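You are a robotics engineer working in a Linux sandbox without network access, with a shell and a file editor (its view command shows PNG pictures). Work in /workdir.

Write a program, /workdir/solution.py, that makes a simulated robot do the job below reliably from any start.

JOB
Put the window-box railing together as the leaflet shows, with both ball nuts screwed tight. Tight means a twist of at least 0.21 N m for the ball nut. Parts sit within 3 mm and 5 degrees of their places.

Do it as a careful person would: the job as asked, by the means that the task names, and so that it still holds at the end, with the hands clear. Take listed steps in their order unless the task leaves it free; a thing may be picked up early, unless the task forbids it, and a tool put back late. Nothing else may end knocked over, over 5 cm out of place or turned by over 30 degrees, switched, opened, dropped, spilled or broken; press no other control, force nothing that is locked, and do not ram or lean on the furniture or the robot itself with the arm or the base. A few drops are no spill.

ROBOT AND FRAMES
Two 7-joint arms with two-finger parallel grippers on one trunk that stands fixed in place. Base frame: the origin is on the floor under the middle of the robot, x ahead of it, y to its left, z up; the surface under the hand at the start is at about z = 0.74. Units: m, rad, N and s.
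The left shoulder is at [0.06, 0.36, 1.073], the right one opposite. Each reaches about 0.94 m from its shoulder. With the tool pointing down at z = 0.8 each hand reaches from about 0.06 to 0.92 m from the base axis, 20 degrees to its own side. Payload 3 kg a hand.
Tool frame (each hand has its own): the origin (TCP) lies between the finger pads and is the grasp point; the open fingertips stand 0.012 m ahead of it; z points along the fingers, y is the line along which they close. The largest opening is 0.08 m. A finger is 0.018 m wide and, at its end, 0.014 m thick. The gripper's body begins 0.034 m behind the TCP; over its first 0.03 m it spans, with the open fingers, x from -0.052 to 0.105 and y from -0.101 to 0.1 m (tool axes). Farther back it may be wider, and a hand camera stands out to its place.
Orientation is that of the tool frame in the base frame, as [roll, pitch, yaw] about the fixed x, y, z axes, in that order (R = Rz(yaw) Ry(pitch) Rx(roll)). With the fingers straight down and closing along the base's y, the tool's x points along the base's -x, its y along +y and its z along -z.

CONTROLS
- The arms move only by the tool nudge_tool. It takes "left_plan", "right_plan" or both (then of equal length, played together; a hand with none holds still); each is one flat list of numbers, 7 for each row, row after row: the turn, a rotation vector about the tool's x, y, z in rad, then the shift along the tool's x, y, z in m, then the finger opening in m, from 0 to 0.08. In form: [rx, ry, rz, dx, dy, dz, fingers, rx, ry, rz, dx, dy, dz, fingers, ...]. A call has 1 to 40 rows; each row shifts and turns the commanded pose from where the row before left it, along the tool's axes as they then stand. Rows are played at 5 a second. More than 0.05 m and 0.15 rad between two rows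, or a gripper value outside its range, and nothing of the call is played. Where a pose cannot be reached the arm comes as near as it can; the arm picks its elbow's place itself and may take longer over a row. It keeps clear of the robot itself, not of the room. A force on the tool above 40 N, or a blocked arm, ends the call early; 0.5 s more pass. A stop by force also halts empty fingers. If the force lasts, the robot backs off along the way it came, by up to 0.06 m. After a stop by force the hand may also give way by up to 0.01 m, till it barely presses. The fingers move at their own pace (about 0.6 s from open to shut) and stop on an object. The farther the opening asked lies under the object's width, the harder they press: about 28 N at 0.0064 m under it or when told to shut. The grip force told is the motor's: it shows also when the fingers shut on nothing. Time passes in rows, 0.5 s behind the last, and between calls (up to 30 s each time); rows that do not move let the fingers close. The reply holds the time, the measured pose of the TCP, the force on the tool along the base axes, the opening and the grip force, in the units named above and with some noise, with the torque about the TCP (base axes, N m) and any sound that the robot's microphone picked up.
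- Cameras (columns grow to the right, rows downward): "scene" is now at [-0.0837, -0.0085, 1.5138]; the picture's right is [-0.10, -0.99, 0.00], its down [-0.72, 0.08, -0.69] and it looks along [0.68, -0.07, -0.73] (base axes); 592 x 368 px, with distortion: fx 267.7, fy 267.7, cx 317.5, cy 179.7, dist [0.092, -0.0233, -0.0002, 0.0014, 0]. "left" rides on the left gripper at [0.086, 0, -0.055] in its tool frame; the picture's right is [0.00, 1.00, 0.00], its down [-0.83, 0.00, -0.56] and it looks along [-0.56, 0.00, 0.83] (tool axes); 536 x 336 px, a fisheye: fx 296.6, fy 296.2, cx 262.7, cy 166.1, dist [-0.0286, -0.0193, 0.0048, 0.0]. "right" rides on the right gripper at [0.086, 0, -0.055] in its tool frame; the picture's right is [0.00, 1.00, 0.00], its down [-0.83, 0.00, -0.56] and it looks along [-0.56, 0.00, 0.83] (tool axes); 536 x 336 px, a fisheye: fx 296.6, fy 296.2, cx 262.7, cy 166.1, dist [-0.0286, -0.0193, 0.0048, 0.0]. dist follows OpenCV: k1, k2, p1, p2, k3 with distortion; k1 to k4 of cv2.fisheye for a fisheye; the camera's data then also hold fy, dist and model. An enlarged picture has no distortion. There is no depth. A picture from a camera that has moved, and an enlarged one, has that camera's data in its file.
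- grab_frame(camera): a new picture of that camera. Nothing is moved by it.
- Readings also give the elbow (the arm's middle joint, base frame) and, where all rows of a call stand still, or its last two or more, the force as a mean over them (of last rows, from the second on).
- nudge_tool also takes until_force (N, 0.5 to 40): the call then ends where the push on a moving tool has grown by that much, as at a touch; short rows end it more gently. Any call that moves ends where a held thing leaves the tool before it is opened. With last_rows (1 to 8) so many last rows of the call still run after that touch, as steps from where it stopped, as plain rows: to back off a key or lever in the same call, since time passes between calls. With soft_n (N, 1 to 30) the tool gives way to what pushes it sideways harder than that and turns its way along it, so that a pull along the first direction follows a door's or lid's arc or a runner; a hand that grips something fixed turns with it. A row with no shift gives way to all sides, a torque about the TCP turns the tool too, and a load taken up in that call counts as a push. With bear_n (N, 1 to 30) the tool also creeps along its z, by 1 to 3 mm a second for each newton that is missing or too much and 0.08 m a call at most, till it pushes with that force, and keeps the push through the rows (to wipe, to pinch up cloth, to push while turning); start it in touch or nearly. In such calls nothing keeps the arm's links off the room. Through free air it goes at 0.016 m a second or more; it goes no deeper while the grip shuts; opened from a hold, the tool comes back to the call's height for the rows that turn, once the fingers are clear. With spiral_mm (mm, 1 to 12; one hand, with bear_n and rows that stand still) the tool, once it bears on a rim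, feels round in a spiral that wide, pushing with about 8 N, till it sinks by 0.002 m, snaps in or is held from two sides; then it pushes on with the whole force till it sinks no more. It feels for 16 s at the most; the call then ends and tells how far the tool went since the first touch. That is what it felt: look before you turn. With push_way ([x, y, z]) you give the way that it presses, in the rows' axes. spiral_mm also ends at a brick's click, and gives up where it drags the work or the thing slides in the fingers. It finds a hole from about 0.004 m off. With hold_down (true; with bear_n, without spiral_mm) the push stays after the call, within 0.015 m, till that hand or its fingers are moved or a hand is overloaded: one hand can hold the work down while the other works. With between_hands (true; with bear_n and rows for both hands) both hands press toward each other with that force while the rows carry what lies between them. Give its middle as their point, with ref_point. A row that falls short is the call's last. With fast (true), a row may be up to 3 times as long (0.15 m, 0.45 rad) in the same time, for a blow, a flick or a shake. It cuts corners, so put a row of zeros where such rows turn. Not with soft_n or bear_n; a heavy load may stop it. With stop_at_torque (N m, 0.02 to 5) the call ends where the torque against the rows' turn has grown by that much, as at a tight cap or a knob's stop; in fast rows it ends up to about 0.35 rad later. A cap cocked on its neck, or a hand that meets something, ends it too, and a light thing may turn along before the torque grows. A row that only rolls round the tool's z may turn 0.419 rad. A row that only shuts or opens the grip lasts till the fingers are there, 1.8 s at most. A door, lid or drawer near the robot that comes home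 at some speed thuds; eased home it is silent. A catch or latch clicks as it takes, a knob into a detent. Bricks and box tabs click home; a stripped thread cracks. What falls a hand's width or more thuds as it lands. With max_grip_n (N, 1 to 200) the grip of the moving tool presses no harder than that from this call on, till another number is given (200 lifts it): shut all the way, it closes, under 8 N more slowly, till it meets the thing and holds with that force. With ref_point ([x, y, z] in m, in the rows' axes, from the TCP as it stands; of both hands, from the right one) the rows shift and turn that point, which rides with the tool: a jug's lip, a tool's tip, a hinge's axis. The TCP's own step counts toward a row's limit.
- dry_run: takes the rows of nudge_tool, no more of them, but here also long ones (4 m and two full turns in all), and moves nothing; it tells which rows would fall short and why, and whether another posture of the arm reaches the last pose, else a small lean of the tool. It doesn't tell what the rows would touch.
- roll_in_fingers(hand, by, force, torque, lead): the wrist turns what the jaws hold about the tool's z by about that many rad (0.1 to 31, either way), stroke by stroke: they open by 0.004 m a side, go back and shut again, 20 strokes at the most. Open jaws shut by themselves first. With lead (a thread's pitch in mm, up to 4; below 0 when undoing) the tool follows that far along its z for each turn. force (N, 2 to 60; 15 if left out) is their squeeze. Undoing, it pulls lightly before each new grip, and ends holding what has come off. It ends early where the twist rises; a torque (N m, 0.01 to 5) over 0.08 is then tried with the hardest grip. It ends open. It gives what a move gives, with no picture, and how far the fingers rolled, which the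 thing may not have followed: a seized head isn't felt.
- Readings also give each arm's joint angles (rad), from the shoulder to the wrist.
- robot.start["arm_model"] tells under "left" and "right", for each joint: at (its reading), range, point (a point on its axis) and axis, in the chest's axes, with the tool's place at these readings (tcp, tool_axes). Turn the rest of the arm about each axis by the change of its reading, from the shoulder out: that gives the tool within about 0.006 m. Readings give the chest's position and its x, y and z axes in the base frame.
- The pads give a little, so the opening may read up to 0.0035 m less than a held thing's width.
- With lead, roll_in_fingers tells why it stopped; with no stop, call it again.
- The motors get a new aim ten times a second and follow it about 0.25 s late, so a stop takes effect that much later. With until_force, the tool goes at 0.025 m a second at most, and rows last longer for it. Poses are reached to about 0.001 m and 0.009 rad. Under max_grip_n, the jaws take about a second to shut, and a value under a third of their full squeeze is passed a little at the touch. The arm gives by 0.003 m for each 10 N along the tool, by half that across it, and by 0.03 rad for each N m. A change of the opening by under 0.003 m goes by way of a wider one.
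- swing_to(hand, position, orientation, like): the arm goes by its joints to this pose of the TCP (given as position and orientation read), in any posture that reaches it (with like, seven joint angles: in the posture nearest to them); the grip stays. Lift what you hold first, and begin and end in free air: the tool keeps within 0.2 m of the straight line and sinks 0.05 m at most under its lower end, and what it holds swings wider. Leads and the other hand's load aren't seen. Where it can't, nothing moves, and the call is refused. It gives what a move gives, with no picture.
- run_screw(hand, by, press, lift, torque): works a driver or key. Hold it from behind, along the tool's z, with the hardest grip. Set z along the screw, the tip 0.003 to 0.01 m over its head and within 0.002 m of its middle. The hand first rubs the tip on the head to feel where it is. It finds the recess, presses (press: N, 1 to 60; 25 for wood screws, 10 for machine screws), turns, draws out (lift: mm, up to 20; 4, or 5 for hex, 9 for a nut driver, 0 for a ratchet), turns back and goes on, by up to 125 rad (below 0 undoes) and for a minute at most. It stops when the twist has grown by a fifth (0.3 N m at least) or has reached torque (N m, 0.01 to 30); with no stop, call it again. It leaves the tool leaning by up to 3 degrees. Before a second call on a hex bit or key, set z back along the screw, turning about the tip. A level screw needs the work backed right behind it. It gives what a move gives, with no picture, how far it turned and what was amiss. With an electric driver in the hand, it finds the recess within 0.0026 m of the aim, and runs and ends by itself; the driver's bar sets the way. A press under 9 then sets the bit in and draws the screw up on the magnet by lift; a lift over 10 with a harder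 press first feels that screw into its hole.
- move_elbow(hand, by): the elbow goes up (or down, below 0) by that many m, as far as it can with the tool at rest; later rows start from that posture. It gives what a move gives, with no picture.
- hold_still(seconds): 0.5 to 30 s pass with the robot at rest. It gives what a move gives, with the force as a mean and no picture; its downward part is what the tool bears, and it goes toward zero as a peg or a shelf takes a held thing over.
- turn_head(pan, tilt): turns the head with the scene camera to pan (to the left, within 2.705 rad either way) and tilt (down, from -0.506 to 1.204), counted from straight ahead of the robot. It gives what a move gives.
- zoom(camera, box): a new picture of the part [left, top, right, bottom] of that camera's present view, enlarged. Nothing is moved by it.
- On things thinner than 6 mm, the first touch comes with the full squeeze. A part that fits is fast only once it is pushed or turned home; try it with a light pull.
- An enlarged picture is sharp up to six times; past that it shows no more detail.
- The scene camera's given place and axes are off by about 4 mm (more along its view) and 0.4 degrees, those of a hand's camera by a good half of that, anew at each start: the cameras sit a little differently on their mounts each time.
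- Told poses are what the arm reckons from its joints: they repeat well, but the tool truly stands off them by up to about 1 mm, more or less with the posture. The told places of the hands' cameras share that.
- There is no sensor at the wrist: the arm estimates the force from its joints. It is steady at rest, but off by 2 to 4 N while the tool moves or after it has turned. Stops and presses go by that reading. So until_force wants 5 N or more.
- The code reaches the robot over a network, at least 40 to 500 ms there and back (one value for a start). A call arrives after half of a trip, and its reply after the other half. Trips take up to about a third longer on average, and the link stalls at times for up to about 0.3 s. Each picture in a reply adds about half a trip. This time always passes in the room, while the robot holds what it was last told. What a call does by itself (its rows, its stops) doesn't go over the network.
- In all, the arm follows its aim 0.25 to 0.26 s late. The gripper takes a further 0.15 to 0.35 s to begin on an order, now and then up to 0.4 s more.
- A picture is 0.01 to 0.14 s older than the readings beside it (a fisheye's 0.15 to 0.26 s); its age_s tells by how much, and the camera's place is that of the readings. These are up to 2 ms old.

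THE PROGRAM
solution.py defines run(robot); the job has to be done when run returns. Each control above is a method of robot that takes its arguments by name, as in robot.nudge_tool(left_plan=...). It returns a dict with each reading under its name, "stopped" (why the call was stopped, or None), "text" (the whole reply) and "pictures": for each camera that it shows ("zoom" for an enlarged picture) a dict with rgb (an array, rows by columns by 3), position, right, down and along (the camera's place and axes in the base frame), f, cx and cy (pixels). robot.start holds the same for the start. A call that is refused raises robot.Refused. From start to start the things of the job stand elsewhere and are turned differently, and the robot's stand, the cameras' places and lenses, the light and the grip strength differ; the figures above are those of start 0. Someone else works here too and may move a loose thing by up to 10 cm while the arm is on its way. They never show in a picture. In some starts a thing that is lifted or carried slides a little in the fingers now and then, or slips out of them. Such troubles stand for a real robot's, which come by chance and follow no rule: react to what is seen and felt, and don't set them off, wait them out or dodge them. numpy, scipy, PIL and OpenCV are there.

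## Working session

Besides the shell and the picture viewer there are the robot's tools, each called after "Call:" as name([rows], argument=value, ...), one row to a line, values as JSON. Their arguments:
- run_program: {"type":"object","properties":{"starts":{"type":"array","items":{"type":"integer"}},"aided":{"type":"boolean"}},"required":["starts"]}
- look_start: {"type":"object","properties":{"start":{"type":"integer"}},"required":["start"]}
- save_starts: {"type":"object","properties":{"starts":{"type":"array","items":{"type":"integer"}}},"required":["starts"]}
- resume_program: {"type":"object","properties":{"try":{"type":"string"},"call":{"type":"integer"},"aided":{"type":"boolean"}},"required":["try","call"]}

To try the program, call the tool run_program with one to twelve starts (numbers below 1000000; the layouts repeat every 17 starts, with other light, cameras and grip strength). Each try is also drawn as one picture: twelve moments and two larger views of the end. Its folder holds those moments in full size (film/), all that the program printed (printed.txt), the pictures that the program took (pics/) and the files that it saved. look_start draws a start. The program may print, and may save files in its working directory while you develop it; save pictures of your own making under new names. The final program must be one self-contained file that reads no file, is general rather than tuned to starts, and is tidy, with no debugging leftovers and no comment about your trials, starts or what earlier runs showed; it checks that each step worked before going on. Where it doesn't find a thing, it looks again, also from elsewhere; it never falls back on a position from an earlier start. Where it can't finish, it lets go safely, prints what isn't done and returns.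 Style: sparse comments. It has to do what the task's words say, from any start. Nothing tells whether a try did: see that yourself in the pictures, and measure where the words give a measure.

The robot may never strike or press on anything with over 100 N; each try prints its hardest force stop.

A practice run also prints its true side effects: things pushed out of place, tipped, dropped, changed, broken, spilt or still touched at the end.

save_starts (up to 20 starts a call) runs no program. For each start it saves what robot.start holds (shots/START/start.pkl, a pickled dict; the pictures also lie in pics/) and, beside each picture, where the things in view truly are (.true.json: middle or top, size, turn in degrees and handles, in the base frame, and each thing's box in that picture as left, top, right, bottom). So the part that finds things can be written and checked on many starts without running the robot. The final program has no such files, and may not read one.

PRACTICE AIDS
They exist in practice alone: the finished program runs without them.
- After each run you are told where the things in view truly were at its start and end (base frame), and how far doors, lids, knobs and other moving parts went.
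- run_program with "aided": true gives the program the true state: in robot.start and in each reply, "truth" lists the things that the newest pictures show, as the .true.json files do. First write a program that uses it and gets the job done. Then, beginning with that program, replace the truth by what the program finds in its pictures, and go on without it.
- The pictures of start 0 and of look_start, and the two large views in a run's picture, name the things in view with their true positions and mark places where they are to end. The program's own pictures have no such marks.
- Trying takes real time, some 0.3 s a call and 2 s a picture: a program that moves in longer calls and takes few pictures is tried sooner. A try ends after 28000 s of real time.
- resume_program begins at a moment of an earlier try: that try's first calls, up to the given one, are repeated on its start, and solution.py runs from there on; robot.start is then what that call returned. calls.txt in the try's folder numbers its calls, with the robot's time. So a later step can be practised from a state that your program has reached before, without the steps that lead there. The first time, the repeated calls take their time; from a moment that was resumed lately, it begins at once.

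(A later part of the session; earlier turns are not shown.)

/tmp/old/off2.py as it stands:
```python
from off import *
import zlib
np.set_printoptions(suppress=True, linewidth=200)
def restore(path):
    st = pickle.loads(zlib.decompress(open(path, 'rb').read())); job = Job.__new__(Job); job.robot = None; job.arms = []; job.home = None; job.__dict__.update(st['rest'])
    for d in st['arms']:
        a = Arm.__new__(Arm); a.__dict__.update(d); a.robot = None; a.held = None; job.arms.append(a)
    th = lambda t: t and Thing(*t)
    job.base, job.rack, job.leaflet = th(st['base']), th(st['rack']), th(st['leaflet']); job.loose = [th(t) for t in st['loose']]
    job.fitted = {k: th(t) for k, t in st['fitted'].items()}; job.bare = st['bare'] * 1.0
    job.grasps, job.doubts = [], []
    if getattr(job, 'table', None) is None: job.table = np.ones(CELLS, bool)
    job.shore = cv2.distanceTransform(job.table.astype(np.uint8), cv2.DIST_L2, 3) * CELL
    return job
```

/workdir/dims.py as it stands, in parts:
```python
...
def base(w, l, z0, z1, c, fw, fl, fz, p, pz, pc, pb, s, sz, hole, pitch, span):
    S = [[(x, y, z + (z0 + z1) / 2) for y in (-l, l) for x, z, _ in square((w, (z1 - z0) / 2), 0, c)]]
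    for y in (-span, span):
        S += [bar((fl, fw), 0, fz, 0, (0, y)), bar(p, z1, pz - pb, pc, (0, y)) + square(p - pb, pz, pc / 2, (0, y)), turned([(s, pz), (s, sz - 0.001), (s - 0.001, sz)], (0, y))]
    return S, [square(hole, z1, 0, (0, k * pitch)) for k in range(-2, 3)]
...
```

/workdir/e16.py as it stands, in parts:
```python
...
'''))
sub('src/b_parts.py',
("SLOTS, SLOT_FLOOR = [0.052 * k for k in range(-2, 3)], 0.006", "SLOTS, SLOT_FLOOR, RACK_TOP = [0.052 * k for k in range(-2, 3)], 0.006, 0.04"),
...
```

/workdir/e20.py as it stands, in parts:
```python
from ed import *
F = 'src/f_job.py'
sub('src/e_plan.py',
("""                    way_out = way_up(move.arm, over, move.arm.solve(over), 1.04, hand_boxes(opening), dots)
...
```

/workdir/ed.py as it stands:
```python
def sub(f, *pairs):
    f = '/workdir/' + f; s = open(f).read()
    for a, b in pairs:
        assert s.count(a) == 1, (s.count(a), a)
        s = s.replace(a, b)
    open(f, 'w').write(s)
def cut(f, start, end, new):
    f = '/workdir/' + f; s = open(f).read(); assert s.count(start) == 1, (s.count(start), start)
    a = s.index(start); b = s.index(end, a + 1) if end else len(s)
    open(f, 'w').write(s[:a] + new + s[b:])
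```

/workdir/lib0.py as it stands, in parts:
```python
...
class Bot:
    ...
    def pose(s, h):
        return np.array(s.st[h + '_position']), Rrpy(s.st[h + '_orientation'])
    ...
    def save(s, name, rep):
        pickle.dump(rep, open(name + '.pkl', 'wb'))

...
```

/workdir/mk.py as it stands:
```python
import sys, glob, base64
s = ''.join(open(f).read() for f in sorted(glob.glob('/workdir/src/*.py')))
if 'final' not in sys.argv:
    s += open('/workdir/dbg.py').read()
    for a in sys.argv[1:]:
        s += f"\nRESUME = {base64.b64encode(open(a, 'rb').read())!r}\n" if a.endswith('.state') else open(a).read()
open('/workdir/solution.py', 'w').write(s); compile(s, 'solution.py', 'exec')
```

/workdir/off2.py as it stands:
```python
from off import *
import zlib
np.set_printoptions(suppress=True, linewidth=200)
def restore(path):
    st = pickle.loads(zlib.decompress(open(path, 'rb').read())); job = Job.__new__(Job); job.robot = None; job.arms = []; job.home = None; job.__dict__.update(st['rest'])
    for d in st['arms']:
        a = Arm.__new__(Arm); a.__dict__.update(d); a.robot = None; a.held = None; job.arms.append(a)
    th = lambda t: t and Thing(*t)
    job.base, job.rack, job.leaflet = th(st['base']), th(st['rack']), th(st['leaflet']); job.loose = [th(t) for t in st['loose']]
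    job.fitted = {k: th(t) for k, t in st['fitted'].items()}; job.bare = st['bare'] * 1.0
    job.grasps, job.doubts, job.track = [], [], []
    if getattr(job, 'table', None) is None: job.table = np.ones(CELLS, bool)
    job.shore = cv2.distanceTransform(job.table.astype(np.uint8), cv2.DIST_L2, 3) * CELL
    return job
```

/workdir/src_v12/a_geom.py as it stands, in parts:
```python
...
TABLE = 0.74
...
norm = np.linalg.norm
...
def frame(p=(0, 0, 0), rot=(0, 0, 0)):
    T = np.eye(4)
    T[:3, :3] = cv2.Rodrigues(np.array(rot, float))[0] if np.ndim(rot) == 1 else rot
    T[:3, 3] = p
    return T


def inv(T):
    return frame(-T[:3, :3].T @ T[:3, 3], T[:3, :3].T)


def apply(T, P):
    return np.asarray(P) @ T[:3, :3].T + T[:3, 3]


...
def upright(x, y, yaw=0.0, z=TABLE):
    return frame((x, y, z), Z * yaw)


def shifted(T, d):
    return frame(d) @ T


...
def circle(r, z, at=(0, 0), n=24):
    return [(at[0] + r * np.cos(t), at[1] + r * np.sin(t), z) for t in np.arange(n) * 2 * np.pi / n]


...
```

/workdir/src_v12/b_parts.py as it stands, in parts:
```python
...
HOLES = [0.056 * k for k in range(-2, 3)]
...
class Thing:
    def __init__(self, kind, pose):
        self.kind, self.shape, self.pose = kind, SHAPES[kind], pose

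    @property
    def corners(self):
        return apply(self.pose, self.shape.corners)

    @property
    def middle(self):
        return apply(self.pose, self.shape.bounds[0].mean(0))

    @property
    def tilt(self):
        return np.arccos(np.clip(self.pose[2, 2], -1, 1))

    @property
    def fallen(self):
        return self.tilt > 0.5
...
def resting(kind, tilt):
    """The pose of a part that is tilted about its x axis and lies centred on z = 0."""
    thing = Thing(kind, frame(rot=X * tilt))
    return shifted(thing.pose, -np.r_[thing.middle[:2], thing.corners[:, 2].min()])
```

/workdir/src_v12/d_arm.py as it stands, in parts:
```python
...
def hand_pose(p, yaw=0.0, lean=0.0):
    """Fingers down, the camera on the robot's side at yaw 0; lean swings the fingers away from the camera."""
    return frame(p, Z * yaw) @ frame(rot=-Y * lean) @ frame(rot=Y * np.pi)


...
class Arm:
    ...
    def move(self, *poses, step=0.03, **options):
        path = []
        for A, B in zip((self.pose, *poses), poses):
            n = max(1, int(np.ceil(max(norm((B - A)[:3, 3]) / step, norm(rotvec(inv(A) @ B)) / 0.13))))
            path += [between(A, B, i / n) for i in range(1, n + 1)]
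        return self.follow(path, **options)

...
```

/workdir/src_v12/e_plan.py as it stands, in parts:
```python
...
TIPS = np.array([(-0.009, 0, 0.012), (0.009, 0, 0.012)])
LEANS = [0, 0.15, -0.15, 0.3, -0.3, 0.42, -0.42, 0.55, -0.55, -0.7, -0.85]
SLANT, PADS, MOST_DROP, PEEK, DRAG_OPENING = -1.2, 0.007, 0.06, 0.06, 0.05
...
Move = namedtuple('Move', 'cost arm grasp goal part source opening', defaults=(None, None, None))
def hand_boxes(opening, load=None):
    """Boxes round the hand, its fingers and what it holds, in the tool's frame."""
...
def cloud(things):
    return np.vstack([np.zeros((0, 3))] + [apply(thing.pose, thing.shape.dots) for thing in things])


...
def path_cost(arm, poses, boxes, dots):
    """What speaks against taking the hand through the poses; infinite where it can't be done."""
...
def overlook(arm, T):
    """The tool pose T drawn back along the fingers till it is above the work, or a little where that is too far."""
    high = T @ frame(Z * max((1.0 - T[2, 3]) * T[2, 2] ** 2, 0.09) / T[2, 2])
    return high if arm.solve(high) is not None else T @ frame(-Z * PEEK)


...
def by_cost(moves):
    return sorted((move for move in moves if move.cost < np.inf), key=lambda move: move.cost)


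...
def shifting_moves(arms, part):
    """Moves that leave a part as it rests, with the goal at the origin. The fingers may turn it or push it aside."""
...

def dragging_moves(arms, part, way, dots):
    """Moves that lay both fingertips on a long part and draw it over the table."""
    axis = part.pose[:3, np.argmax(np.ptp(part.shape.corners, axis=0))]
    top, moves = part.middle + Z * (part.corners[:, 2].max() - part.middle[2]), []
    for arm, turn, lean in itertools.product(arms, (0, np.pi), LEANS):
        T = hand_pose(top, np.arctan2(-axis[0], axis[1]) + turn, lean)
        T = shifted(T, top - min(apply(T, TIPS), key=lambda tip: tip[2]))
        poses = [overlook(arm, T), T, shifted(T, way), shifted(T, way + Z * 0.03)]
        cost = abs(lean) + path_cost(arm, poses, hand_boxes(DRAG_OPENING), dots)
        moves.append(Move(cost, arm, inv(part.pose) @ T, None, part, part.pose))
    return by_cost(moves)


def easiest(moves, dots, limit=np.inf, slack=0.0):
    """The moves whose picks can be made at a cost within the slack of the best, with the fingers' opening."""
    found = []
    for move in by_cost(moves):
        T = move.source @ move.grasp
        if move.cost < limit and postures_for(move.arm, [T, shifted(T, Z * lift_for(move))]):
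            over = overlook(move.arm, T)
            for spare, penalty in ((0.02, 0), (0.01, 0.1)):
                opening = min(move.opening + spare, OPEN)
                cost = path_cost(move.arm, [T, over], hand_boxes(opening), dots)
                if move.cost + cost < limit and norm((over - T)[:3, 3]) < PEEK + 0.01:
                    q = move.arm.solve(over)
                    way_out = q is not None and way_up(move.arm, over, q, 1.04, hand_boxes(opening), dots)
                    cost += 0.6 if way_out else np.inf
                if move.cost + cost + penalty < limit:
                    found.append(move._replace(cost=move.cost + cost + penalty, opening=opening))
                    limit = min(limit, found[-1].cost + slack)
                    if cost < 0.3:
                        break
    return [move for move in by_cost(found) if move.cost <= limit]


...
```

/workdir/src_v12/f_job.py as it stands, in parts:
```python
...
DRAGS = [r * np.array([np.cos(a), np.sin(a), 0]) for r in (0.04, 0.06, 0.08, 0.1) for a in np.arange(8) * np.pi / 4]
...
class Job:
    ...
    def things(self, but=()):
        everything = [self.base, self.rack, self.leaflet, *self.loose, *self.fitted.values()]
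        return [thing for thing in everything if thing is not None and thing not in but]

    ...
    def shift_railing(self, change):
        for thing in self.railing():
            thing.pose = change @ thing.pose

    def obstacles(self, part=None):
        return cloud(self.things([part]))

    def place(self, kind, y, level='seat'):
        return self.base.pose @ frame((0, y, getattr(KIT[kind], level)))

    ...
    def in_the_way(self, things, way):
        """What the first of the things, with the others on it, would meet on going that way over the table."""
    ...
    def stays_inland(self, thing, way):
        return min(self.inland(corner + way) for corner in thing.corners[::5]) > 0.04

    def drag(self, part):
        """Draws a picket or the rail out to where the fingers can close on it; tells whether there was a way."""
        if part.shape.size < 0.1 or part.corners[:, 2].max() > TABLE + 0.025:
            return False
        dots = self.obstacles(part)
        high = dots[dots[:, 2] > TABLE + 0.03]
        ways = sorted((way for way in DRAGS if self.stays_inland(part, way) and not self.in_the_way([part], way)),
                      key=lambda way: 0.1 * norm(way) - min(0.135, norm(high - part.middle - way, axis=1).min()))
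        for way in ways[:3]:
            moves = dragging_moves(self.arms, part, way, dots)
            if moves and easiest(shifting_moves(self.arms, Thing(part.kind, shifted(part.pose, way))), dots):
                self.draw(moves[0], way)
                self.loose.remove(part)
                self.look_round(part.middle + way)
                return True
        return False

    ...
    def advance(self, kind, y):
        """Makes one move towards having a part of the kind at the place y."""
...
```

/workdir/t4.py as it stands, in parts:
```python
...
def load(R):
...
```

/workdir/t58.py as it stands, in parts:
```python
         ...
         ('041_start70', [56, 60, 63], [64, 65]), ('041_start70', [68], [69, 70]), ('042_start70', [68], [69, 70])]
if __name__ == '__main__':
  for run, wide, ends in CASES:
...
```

View /workdir/m.png

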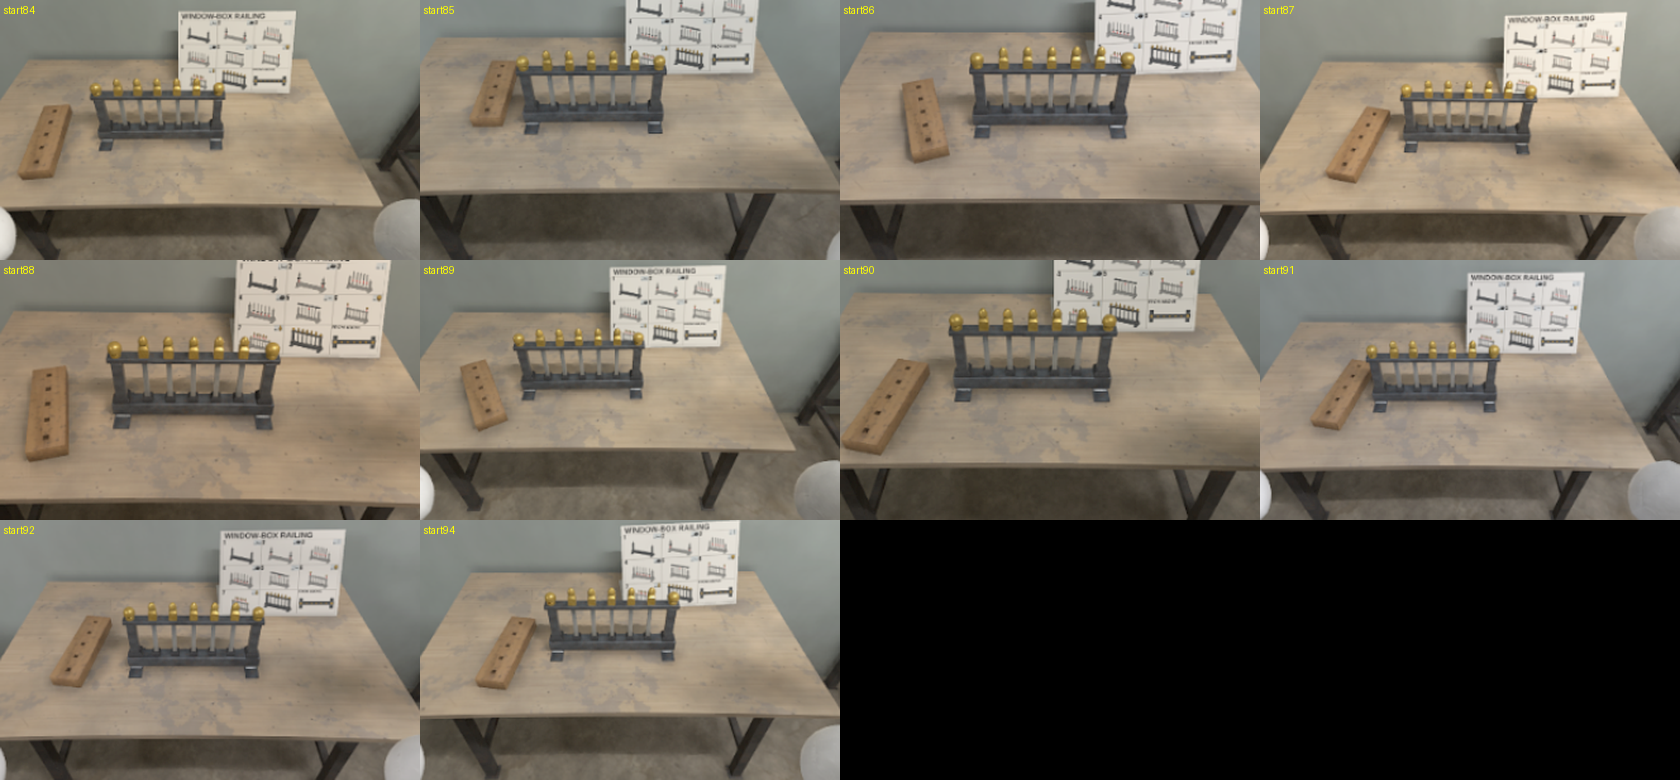

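View /workdir/m2.png

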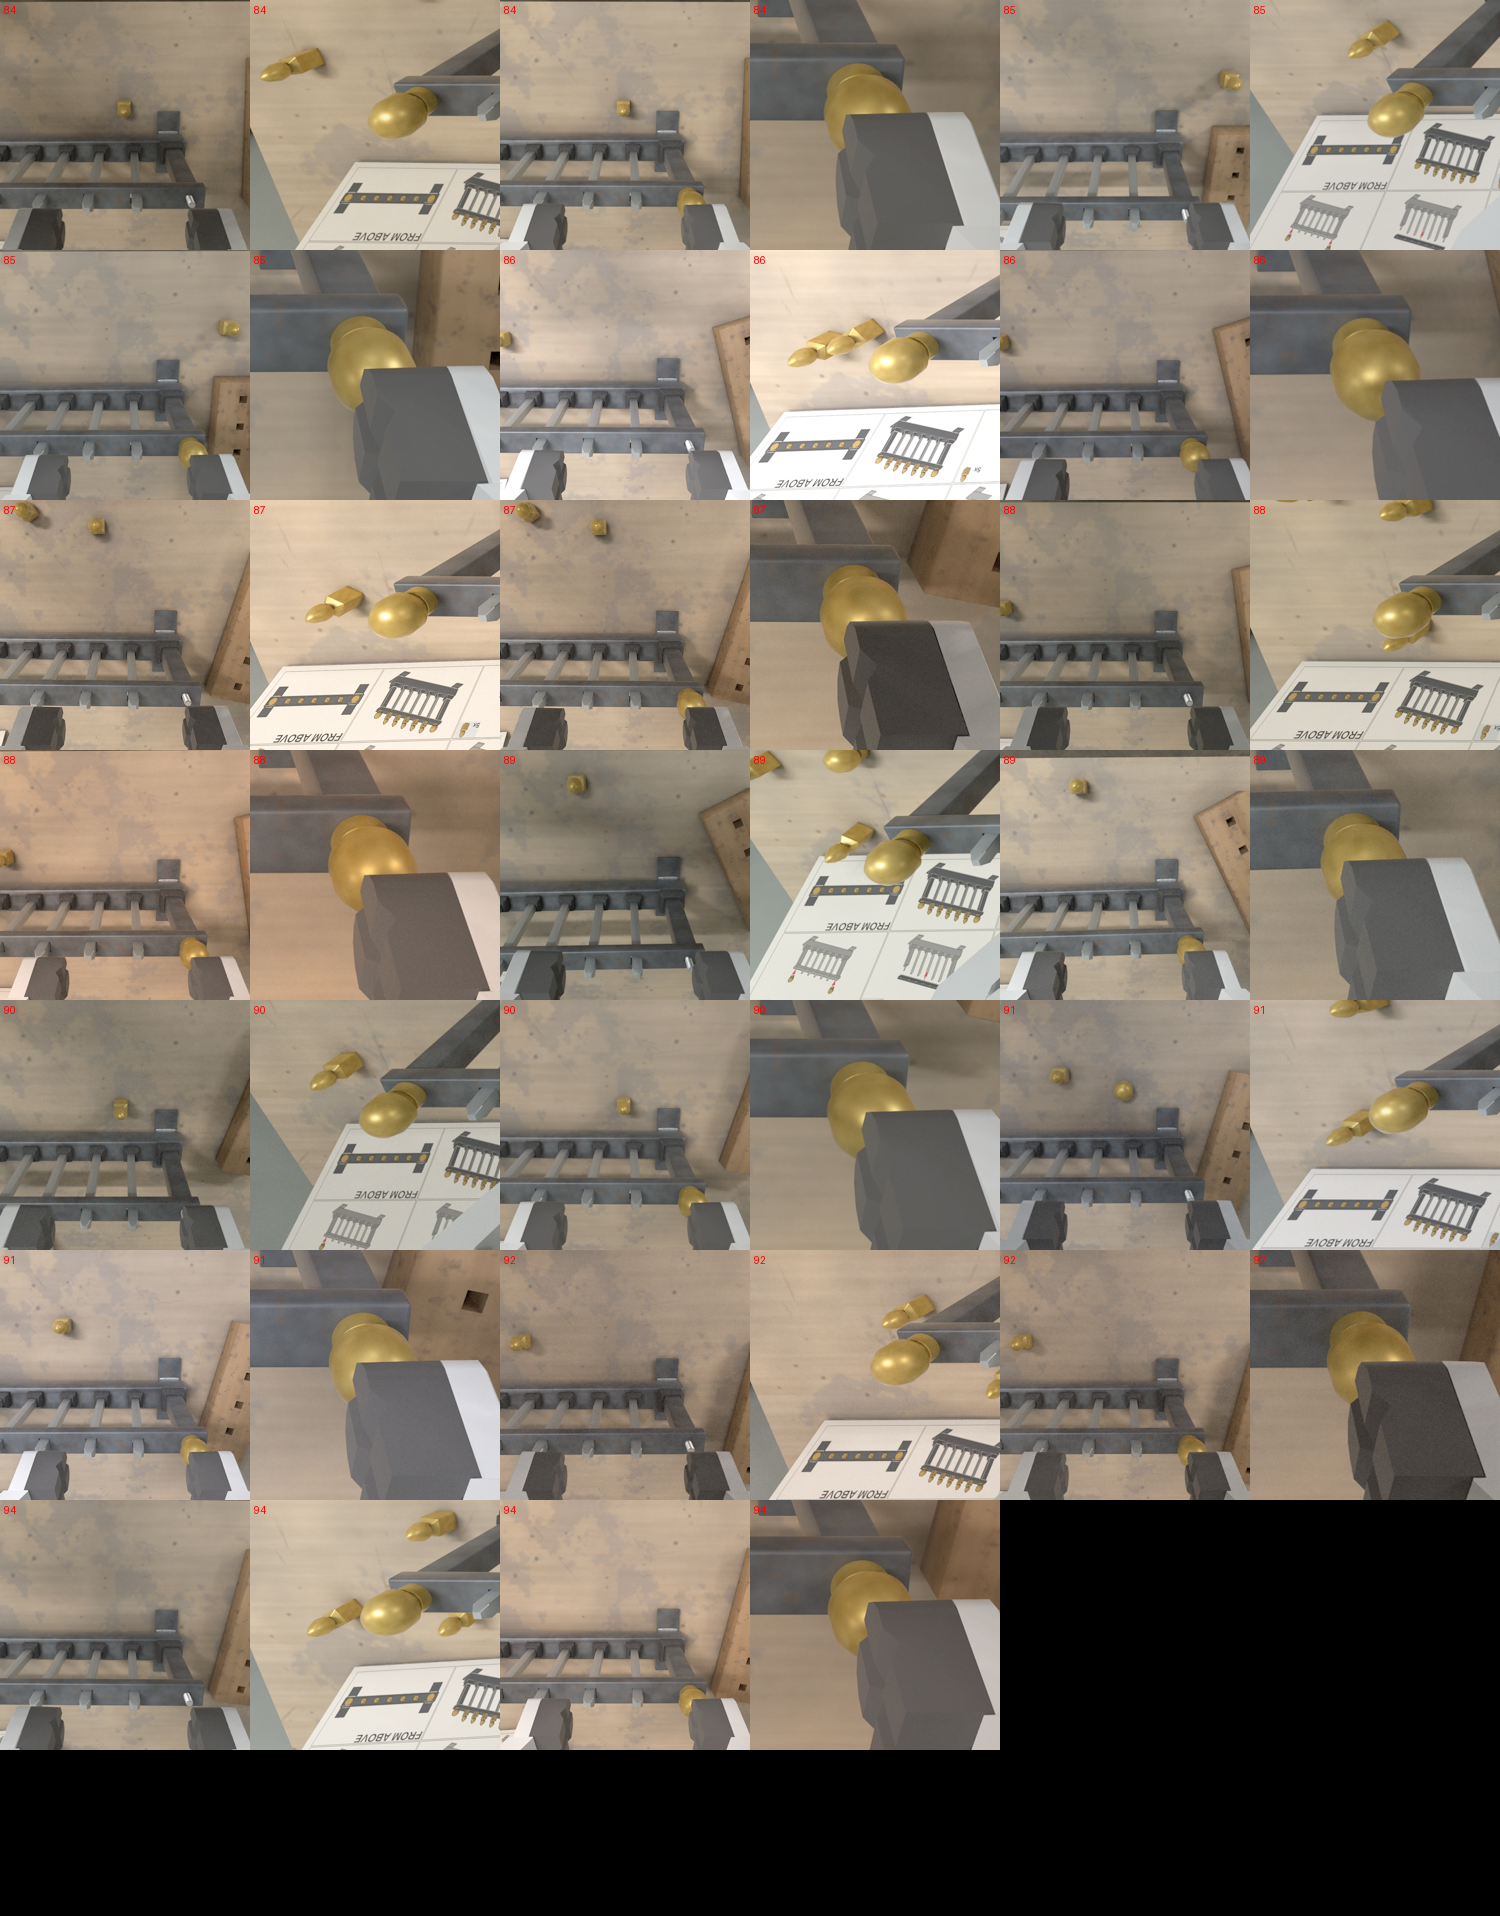

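```bash
cd /workdir && pkill -f t76.py; grep -c " picket \[" o1.txt; cat > t78.py <<'E'
from off2 import *
CASES = [(68, 150, 0.045, 0.232, 100), (78, 145, -0.02, 0.229, -104), (83, 148, 0.086, 0.226, -98), (66, 149, 0.027, 0.246, 87), (80, 169, 0.068, 0.217, 63), (82, 207, 0.005, 0.261, 76)]
def case(n, s, x, y, yaw):
    job = restore(glob.glob(f'runs/04[15]_start{n}/s{s:04d}.state')[0])
    todo = [yy for yy in HOLES if ('picket', yy) not in job.fitted]; parts = [p for p in job.loose if p.kind == 'picket']; part = parts[0]
    for other in parts[1:]:
        job.loose.remove(other); yy = todo.pop(0); job.fitted['picket', yy] = Thing('picket', job.place('picket', yy))
    m = job.base.middle
    part.pose = upright(m[0] + x, m[1] + y, np.radians(yaw)) @ resting('picket', np.pi / 2)
    return job, part, todo[0]
if __name__ == '__main__':
    ims = []
    for c in CASES:
        job, part, y = case(*c); im = np.full((420, 420, 3), 255, np.uint8); m = job.base.middle
        for t in job.things():
            for p in cloud([t]): cv2.circle(im, (int(210 - (p[1] - m[1] - 0.2) * 700), int(210 - (p[0] - m[0]) * 700)), 1, (0, 0, 255) if t is part else (0, 0, 0), -1)
        cv2.putText(im, f'{c[0]} x{m[0]:.2f}', (5, 20), 0, 0.6, (255, 0, 0)); ims.append(im)
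        dots = job.obstacles(part); high = dots[dots[:, 2] > TABLE + 0.03]
        ways = sorted((way for way in DRAGS if job.stays_inland(part, way) and not job.in_the_way([part], way)), key=lambda way: 0.1 * norm(way) - min(0.135, norm(high - part.middle - way, axis=1).min()))
        out = []
        for way in ways[:8]:
            mv = dragging_moves(job.arms, part, way, dots)
            e = mv and easiest(shifting_moves(job.arms, Thing(part.kind, shifted(part.pose, way))), dots)
            out.append((way[:2].round(2).tolist(), mv and round(float(mv[0].cost), 2), e and round(float(e[0].cost), 2)))
        print(c, len(ways), out, flush=True)
    cv2.imwrite('m.png', np.vstack([np.hstack(ims[:3]), np.hstack(ims[3:])]))
E
timeout 550 python3 t78.py
```

```text
101
(68, 150, 0.045, 0.232, 100) 4 [([-0.1, 0.0], [], []), ([-0.04, 0.0], [], []), ([-0.06, 0.0], [], []), ([-0.08, 0.0], [], [])]
(78, 145, -0.02, 0.229, -104) 0 []
(83, 148, 0.086, 0.226, -98) 7 [([0.1, 0.0], [], []), ([0.08, 0.0], [], []), ([0.06, 0.0], 0.85, []), ([-0.04, 0.0], [], []), ([0.04, 0.0], 0.83, []), ([-0.06, 0.0], [], []), ([-0.08, 0.0], [], [])]
(66, 149, 0.027, 0.246, 87) 2 [([0.03, -0.03], [], []), ([0.04, 0.0], [], [])]
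(80, 169, 0.068, 0.217, 63) 2 [([0.04, 0.0], 0.82, []), ([-0.03, 0.03], [], [])]
(82, 207, 0.005, 0.261, 76) 22 [([0.03, -0.03], [], []), ([0.04, -0.04], [], []), ([-0.04, 0.0], 0.42, []), ([-0.06, 0.0], 0.42, []), ([-0.08, 0.0], 0.42, []), ([-0.1, 0.0], 0.42, []), ([0.0, 0.04], [], []), ([0.0, 0.06], [], [])]
```

View /workdir/m.png

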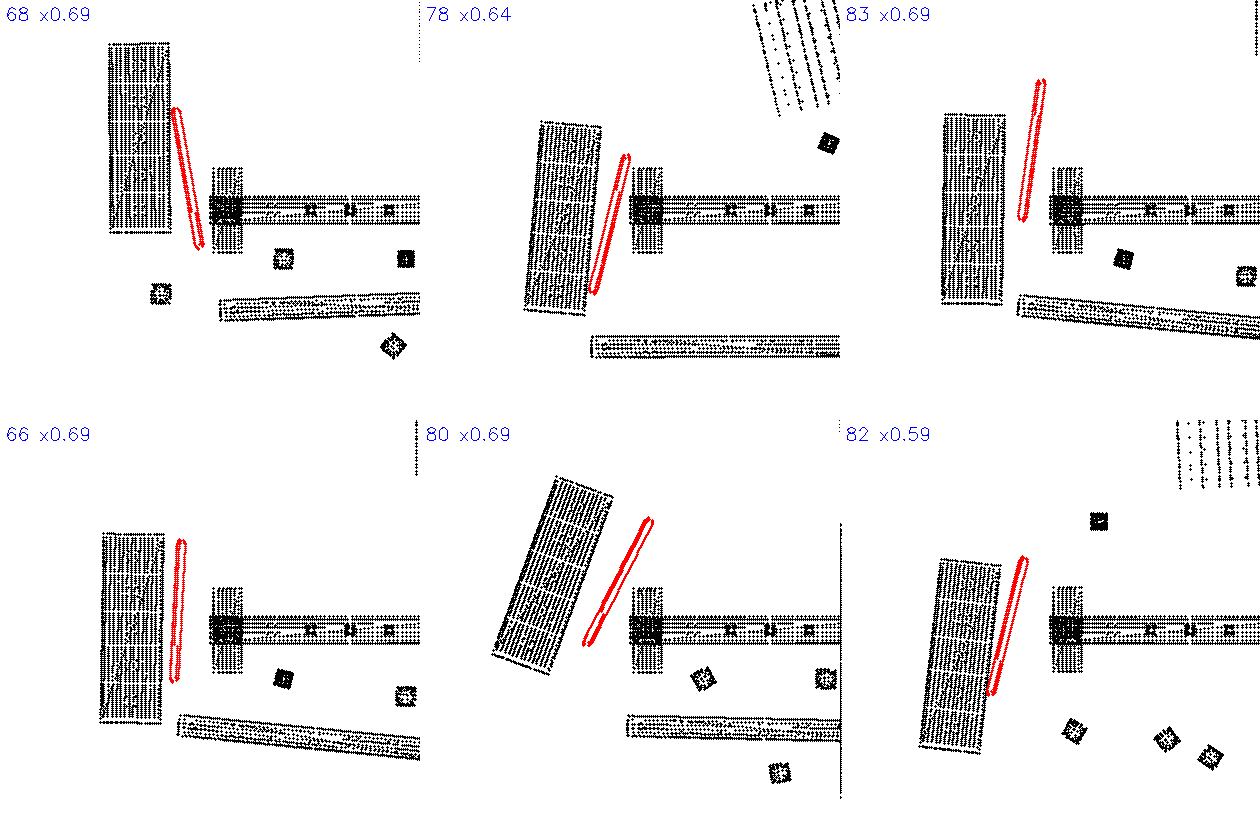

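```bash
cd /workdir && cat > e21.py <<'E'
from ed import *
cut('src/e_plan.py', 'def dragging_moves(', 'def easiest(', '''def dragging_moves(arms, part, way, dots):
    """Moves that lay both fingertips on a long part and draw it over the table; lengthwise also by an end."""
    top, moves = part.middle + Z * (part.corners[:, 2].max() - part.middle[2]), []
    offsets = (0, 0.06, -0.06) if abs(way @ part.axis) > 0.95 * norm(way) else (0,)
    for arm, turn, lean, offset in itertools.product(arms, (0, np.pi), LEANS, offsets):
        point = top + offset * part.axis
        T = hand_pose(point, np.arctan2(-part.axis[0], part.axis[1]) + turn, lean)
        T = shifted(T, point - min(apply(T, TIPS), key=lambda tip: tip[2]))
        poses = [overlook(arm, T), T, shifted(T, way), shifted(T, way + Z * 0.03)]
        cost = abs(lean) + abs(offset) + path_cost(arm, poses, hand_boxes(DRAG_OPENING), dots)
        moves.append(Move(cost, arm, inv(part.pose) @ T, None, part, part.pose))
    return by_cost(moves)


''')
sub('src/b_parts.py', ('''    @property
    def tilt(self):''', '''    @property
    def axis(self):
        """The direction in which it is longest."""
        return self.pose[:3, np.argmax(np.ptp(self.shape.corners, axis=0))]

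    @property
    def tilt(self):'''))
sub('src/f_job.py', ('''        for way in ways[:3]:
''', '''        out = part.axis * (1, 1, 0) * -np.sign(part.axis[0])
        ways = ways[:3] + [r * out for r in (0.07, 0.11, 0.15, 0.19)
                           if self.stays_inland(part, r * out) and not self.in_the_way([part], r * out)]
        for way in ways:
'''))
E
python3 e21.py; cat > t79.py <<'E'
from t78 import *
for c in CASES[int(sys.argv[1])::2]:
    job, part, y = case(*c); out = []; t0 = time.time()
    for r in (0.07, 0.11, 0.15, 0.19):
        way = r * part.axis * (1, 1, 0) * -np.sign(part.axis[0]); dots = cloud([t for t in job.things([part]) if t not in job.loose])
        mv = dragging_moves(job.arms, part, way, dots); e = easiest(shifting_moves(job.arms, Thing(part.kind, shifted(part.pose, way))), dots)
        print('   ', c[0], r, job.stays_inland(part, way), [t.kind for t in job.in_the_way([part], way)], mv and round(float(mv[0].cost), 2), e and round(float(e[0].cost), 2), flush=True)
    def fit_(move, y): out.append(f'fit {move.cost:.1f}'); job.loose.remove(move.part); job.fitted[move.part.kind, y] = Thing(move.part.kind, job.place(move.part.kind, y))
    def carry(move, there): out.append(f'carry {move.part.kind} {(there.middle - job.base.middle)[:2].round(2)}'); move.part.pose = there.pose
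    def slide(arm, way): out.append(f'slide {way[:2].round(2)}'); job.shift_railing(frame(way))
    def draw(move, way): out.append(f'draw {move.part.kind} {way[:2].round(2)}'); job.again = Thing(move.part.kind, shifted(move.part.pose, way))
    job.fit, job.carry, job.slide, job.draw, job.look_round = fit_, carry, slide, draw, lambda near: job.loose.append(job.again)
    try:
        while ('picket', y) not in job.fitted and len(out) < 14: job.advance('picket', y)
    except Trouble as e: out.append(f'TROUBLE {e}')
    print(c, '; '.join(out), f'{time.time() - t0:.0f}s', flush=True)
E
(OMP_NUM_THREADS=1 timeout 400 python3 t79.py 0 > o2.txt 2>&1 &  OMP_NUM_THREADS=1 timeout 400 python3 t79.py 1 > o3.txt 2>&1; wait); cat o2.txt o3.txt
```

```text
    68 0.07 True [] [] []
    68 0.11 True ['rail'] [] 0.64
    68 0.15 False ['rail'] [] 0.04
    68 0.19 False ['rail'] [] 0.04
(68, 150, 0.045, 0.232, 100) carry picket collar [-0.15  0.34]; carry rail [-0.05  0.44]; TROUBLE no picket can be reached 33s
    83 0.07 True [] 1.1 []
    83 0.11 True ['rack', 'rail'] [] []
    83 0.15 True ['rack', 'rail'] [] []
    83 0.19 False ['rack', 'rail'] [] []
(83, 148, 0.086, 0.226, -98) carry rail [-0.2   0.09]; carry picket collar [-0.15  0.41]; TROUBLE no picket can be reached 63s
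    80 0.07 True [] 0.44 []
    80 0.11 True [] 0.44 []
    80 0.15 True [] 0.44 0.85
    80 0.19 True [] 0.49 0.25
(80, 169, 0.068, 0.217, 63) draw picket [-0.13  0.07]; fit 0.0 50s
    78 0.07 True ['rack', 'rail'] [] []
    78 0.11 False ['rack', 'rail'] [] []
    78 0.15 False ['rack', 'rail'] 0.77 0.72
    78 0.19 False ['rack', 'rail'] 0.77 0.12
(78, 145, -0.02, 0.229, -104) carry rail [-0.05  0.41]; TROUBLE no picket can be reached 39s
    66 0.07 True ['rack', 'rail'] 0.4 []
    66 0.11 True ['rack', 'rail'] 0.4 []
    66 0.15 False ['rack', 'rail'] 0.4 0.9
    66 0.19 False ['rack', 'rail'] 0.4 0.32
(66, 149, 0.027, 0.246, 87) carry rail [-0.05  0.44]; TROUBLE no picket can be reached 39s
    82 0.07 True [] [] []
    82 0.11 False [] [] []
    82 0.15 False [] [] []
    82 0.19 False [] [] 0.61
(82, 207, 0.005, 0.261, 76) TROUBLE no picket can be reached 65s
```

```bash
cd /workdir && rm -rf src && cp -r src_v12 src && python3 mk.py final && cmp solution.py final_v12.py && cmp solution.py runs/047_start84/solution.py && echo same; cat runs/047_start84/pics/665_zoom.json | head -c 600; echo; cat > t80.py <<'E'
import glob, json, numpy as np, pickle
ev = []
for d in sorted(glob.glob('runs/047_*')):
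    calls = [l.split() for l in open(d + '/calls.txt')]; calls = [c for c in calls if len(c) > 3]; names = [c[3] for c in calls]
    pics = sorted(glob.glob(d + '/pics/*_zoom.png')); idx = [i for i, n in enumerate(names) if n == 'zoom']
    J = [json.load(open(p[:-3] + 'json')) for p in pics]
    wide = [j['f'] < 700 and j['position'][2] > 1.08 for j in J]
    first = next(k for k in range(12, len(J)) if 'nudge_tool' in names[idx[k]:idx[k] + 4] and names[idx[k] + 1:idx[k] + 4].count('nudge_tool') == 3 and J[k]['f'] > 900)
    out = []
    for k in range(first + 1, len(J)):
        if wide[k] and not wide[k - 1]:
            between = names[idx[k - 1] + 1:idx[k]]
            if 'roll_in_fingers' in between: continue
            out.append(f"#{idx[k]}:{''.join(n[0] for n in between)}"); ev.append((d[-2:], idx[k], pics[k - 1], pics[k], pics[k + 1]))
    print(d[-2:], len(J), *out)
pickle.dump(ev, open('ev.pkl', 'wb'))
E
python3 t80.py
```

```text
same
{"position": [0.5906, 0.1251, 1.058], "right": [-1.0, -0.0021, 0.0014], "down": [-0.0009, 0.8249, 0.5651], "along": [-0.0024, 0.5651, -0.8249], "f": 585.5, "cx": 271.9, "cy": 143.7, "age_s": 0.217}
84 103 #99:nnnnnnnsh #201:nnnnnsh #481:nnnnnnnnsh #578:nnnnnnnnnnsh #596:nnnnnnnnnnnsh
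85 105 #205:nnnnnsh #266:nnnnnsh #433:nnnnnnsh #483:nnnnnnnnnnsh #542:nnnnnnnsh
86 94 #155:sh
87 133 #76:nnnnnsh #182:nnnnnsh #227:nnnnnnsh #232:sh #237:sh #242:sh #247:sh #252:sh #346:nnnnnnnnnnnssssnnnnnnnnsh #355:sh #389:snnnnnnnnsh #604:nnnnnnsh #701:nnnnnnsh
88 91
89 119 #101:nnnnnnsh #165:nnnnnnsh #292:nnnnnnnnnnnnsssnnnnnnnnsh #301:sh #315:nnnnnnsh #335:nnnnnnnnnnnnsh #373:sssnnnnnnnnsh #560:nnnnnsh
90 102 #75:nnnnnsh #398:nnnnnnnsh #488:nnnnnnsh #537:nnnnnnnsh
91 133 #111:nnnnnnnnnnnsh #275:nnnnnsh #426:nnnnnnsssh #575:nnnnnnsh #588:nnnnnnsh #601:nnnnnnsh #619:nnnnnnnnnnnsh #632:nnnnnnsh #649:nnnnnnnnnnsh #689:nnnnnnnnnnnsh #706:nnnnnnnnnnsh #720:nnnnnnnsh #739:nnnnnnnnnnsh
92 89
94 110 #346:nnnnnnnsh #418:nnnnnnsh #436:nnnnnsh #455:nnnnsh #535:nnnnnnnsh
```

```bash
cd /workdir && cat > t81.py <<'E'
import pickle, numpy as np
from PIL import Image, ImageDraw
ev = pickle.load(open('ev.pkl', 'rb'))
pick = {('84', 99), ('84', 201), ('84', 578), ('85', 205), ('85', 266), ('85', 433), ('86', 155), ('87', 76), ('87', 182), ('87', 227), ('89', 101), ('89', 165), ('89', 560), ('90', 75), ('90', 398), ('90', 488), ('91', 275), ('91', 575), ('94', 346), ('94', 418), ('94', 535)}
ev = [e for e in ev if (e[0], e[1]) in pick]
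H = 230; W = 600; M = Image.new('RGB', (W * 3, H * ((len(ev) + 2) // 3)))
for k, e in enumerate(ev):
    for j, (p, w, x) in enumerate(((e[2], 220, 0), (e[3], 370, 222))):
        im = Image.open(p).convert('RGB'); im.thumbnail((w, H - 4)); im = Image.fromarray((255 * (np.array(im) / 255.) ** 0.65).astype('uint8'))
        ImageDraw.Draw(im).text((4, 4), f'{e[0]} #{e[1]}', fill='red'); M.paste(im, (k % 3 * W + x, k // 3 * H))
M.save('m.png')
E
python3 t81.py
```

```text
(no output)
```

View /workdir/m.png

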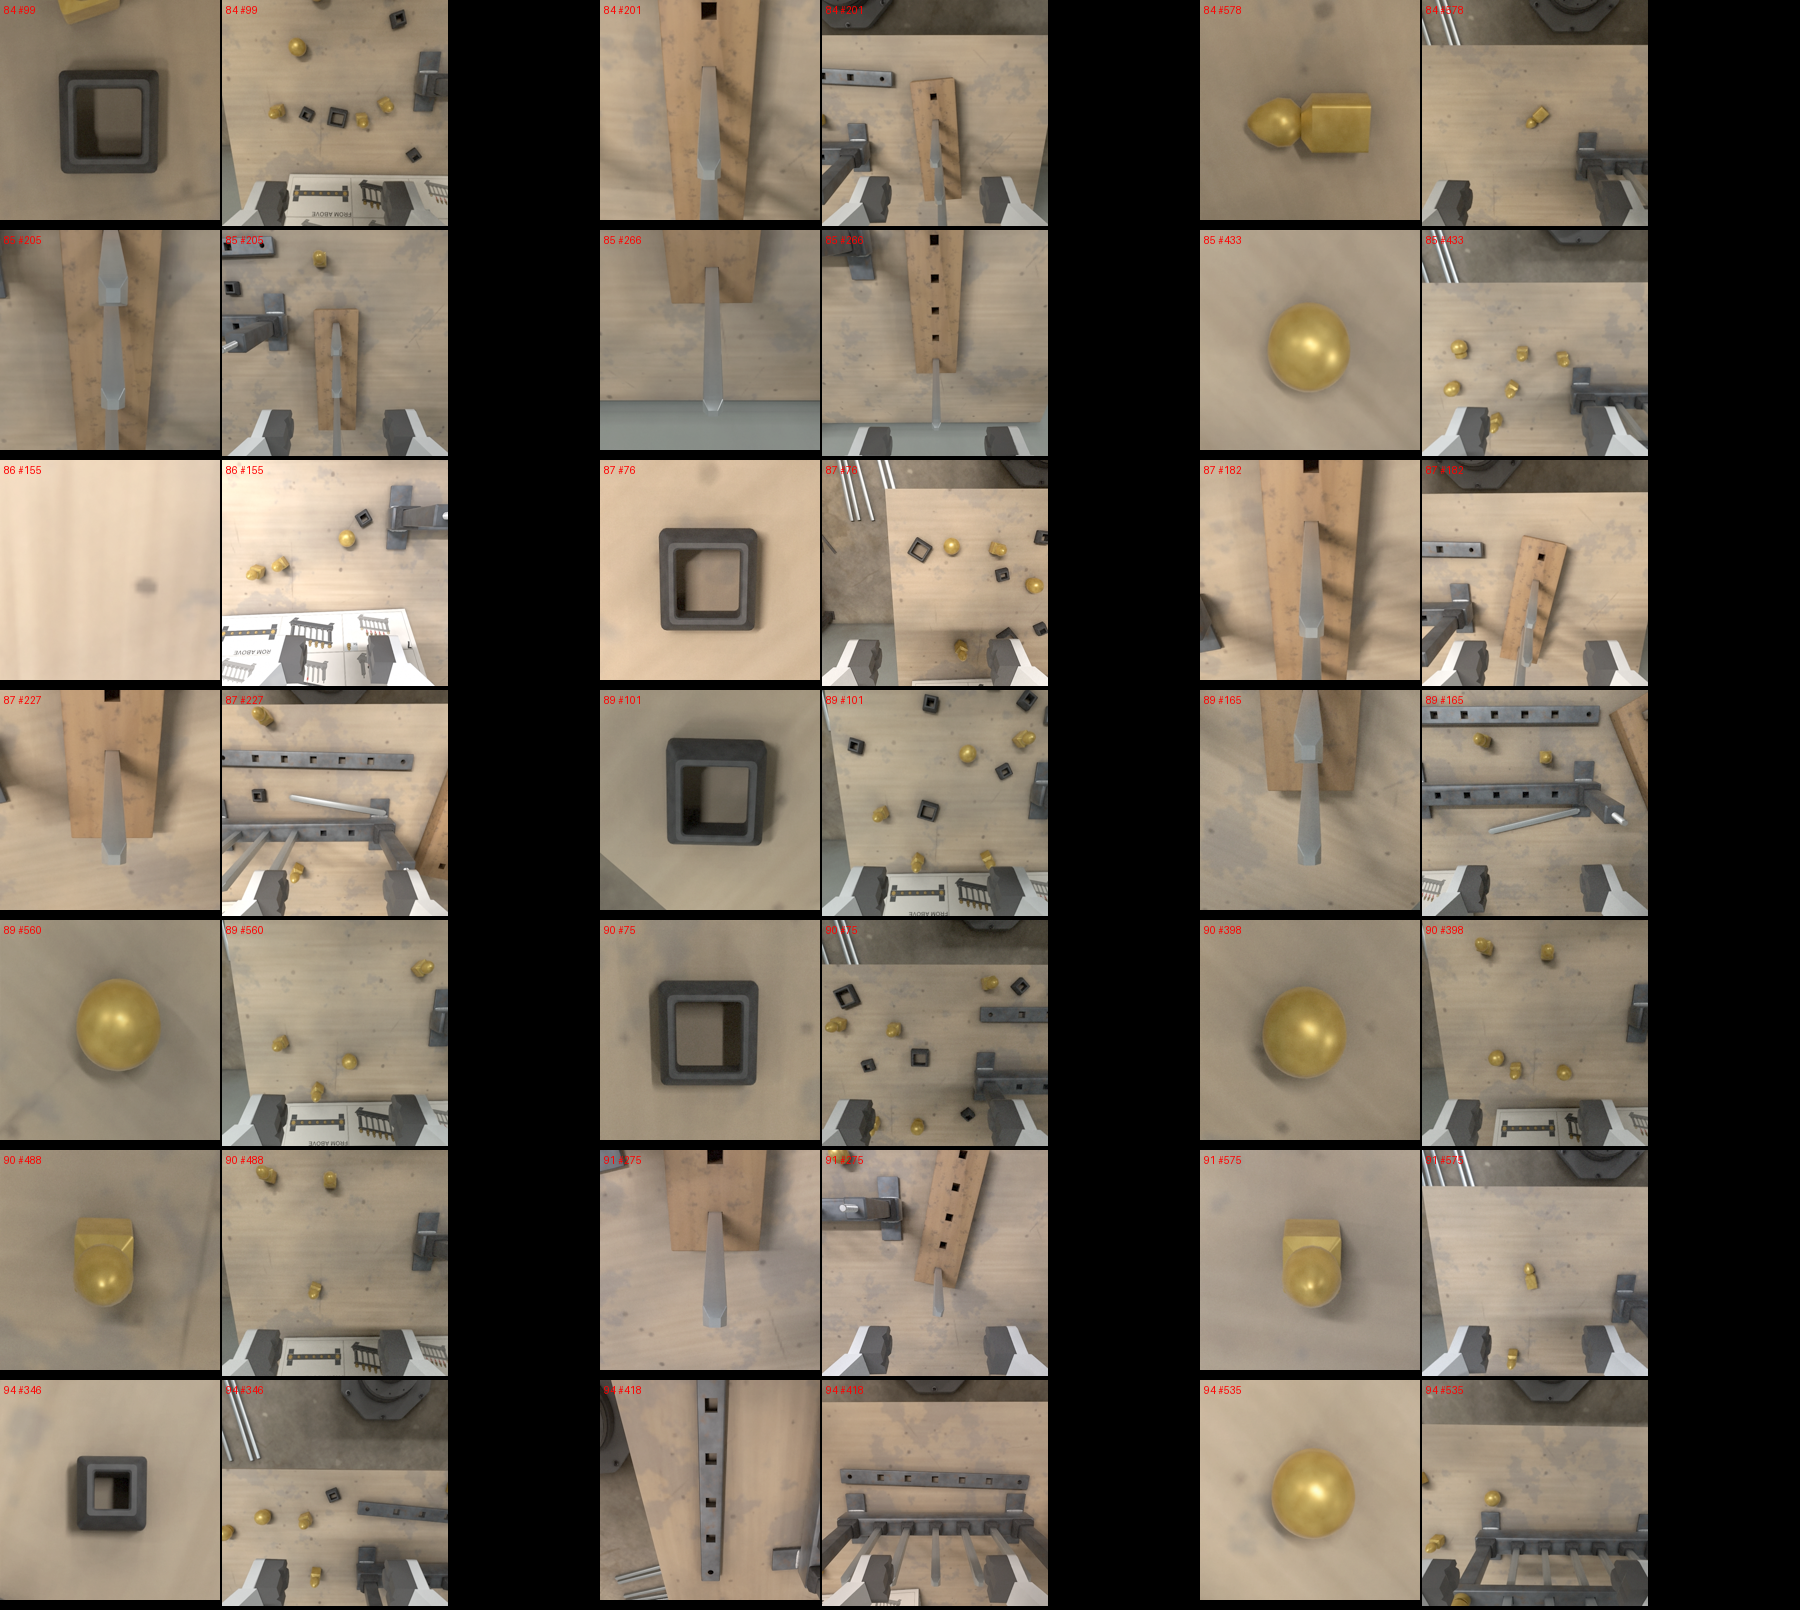

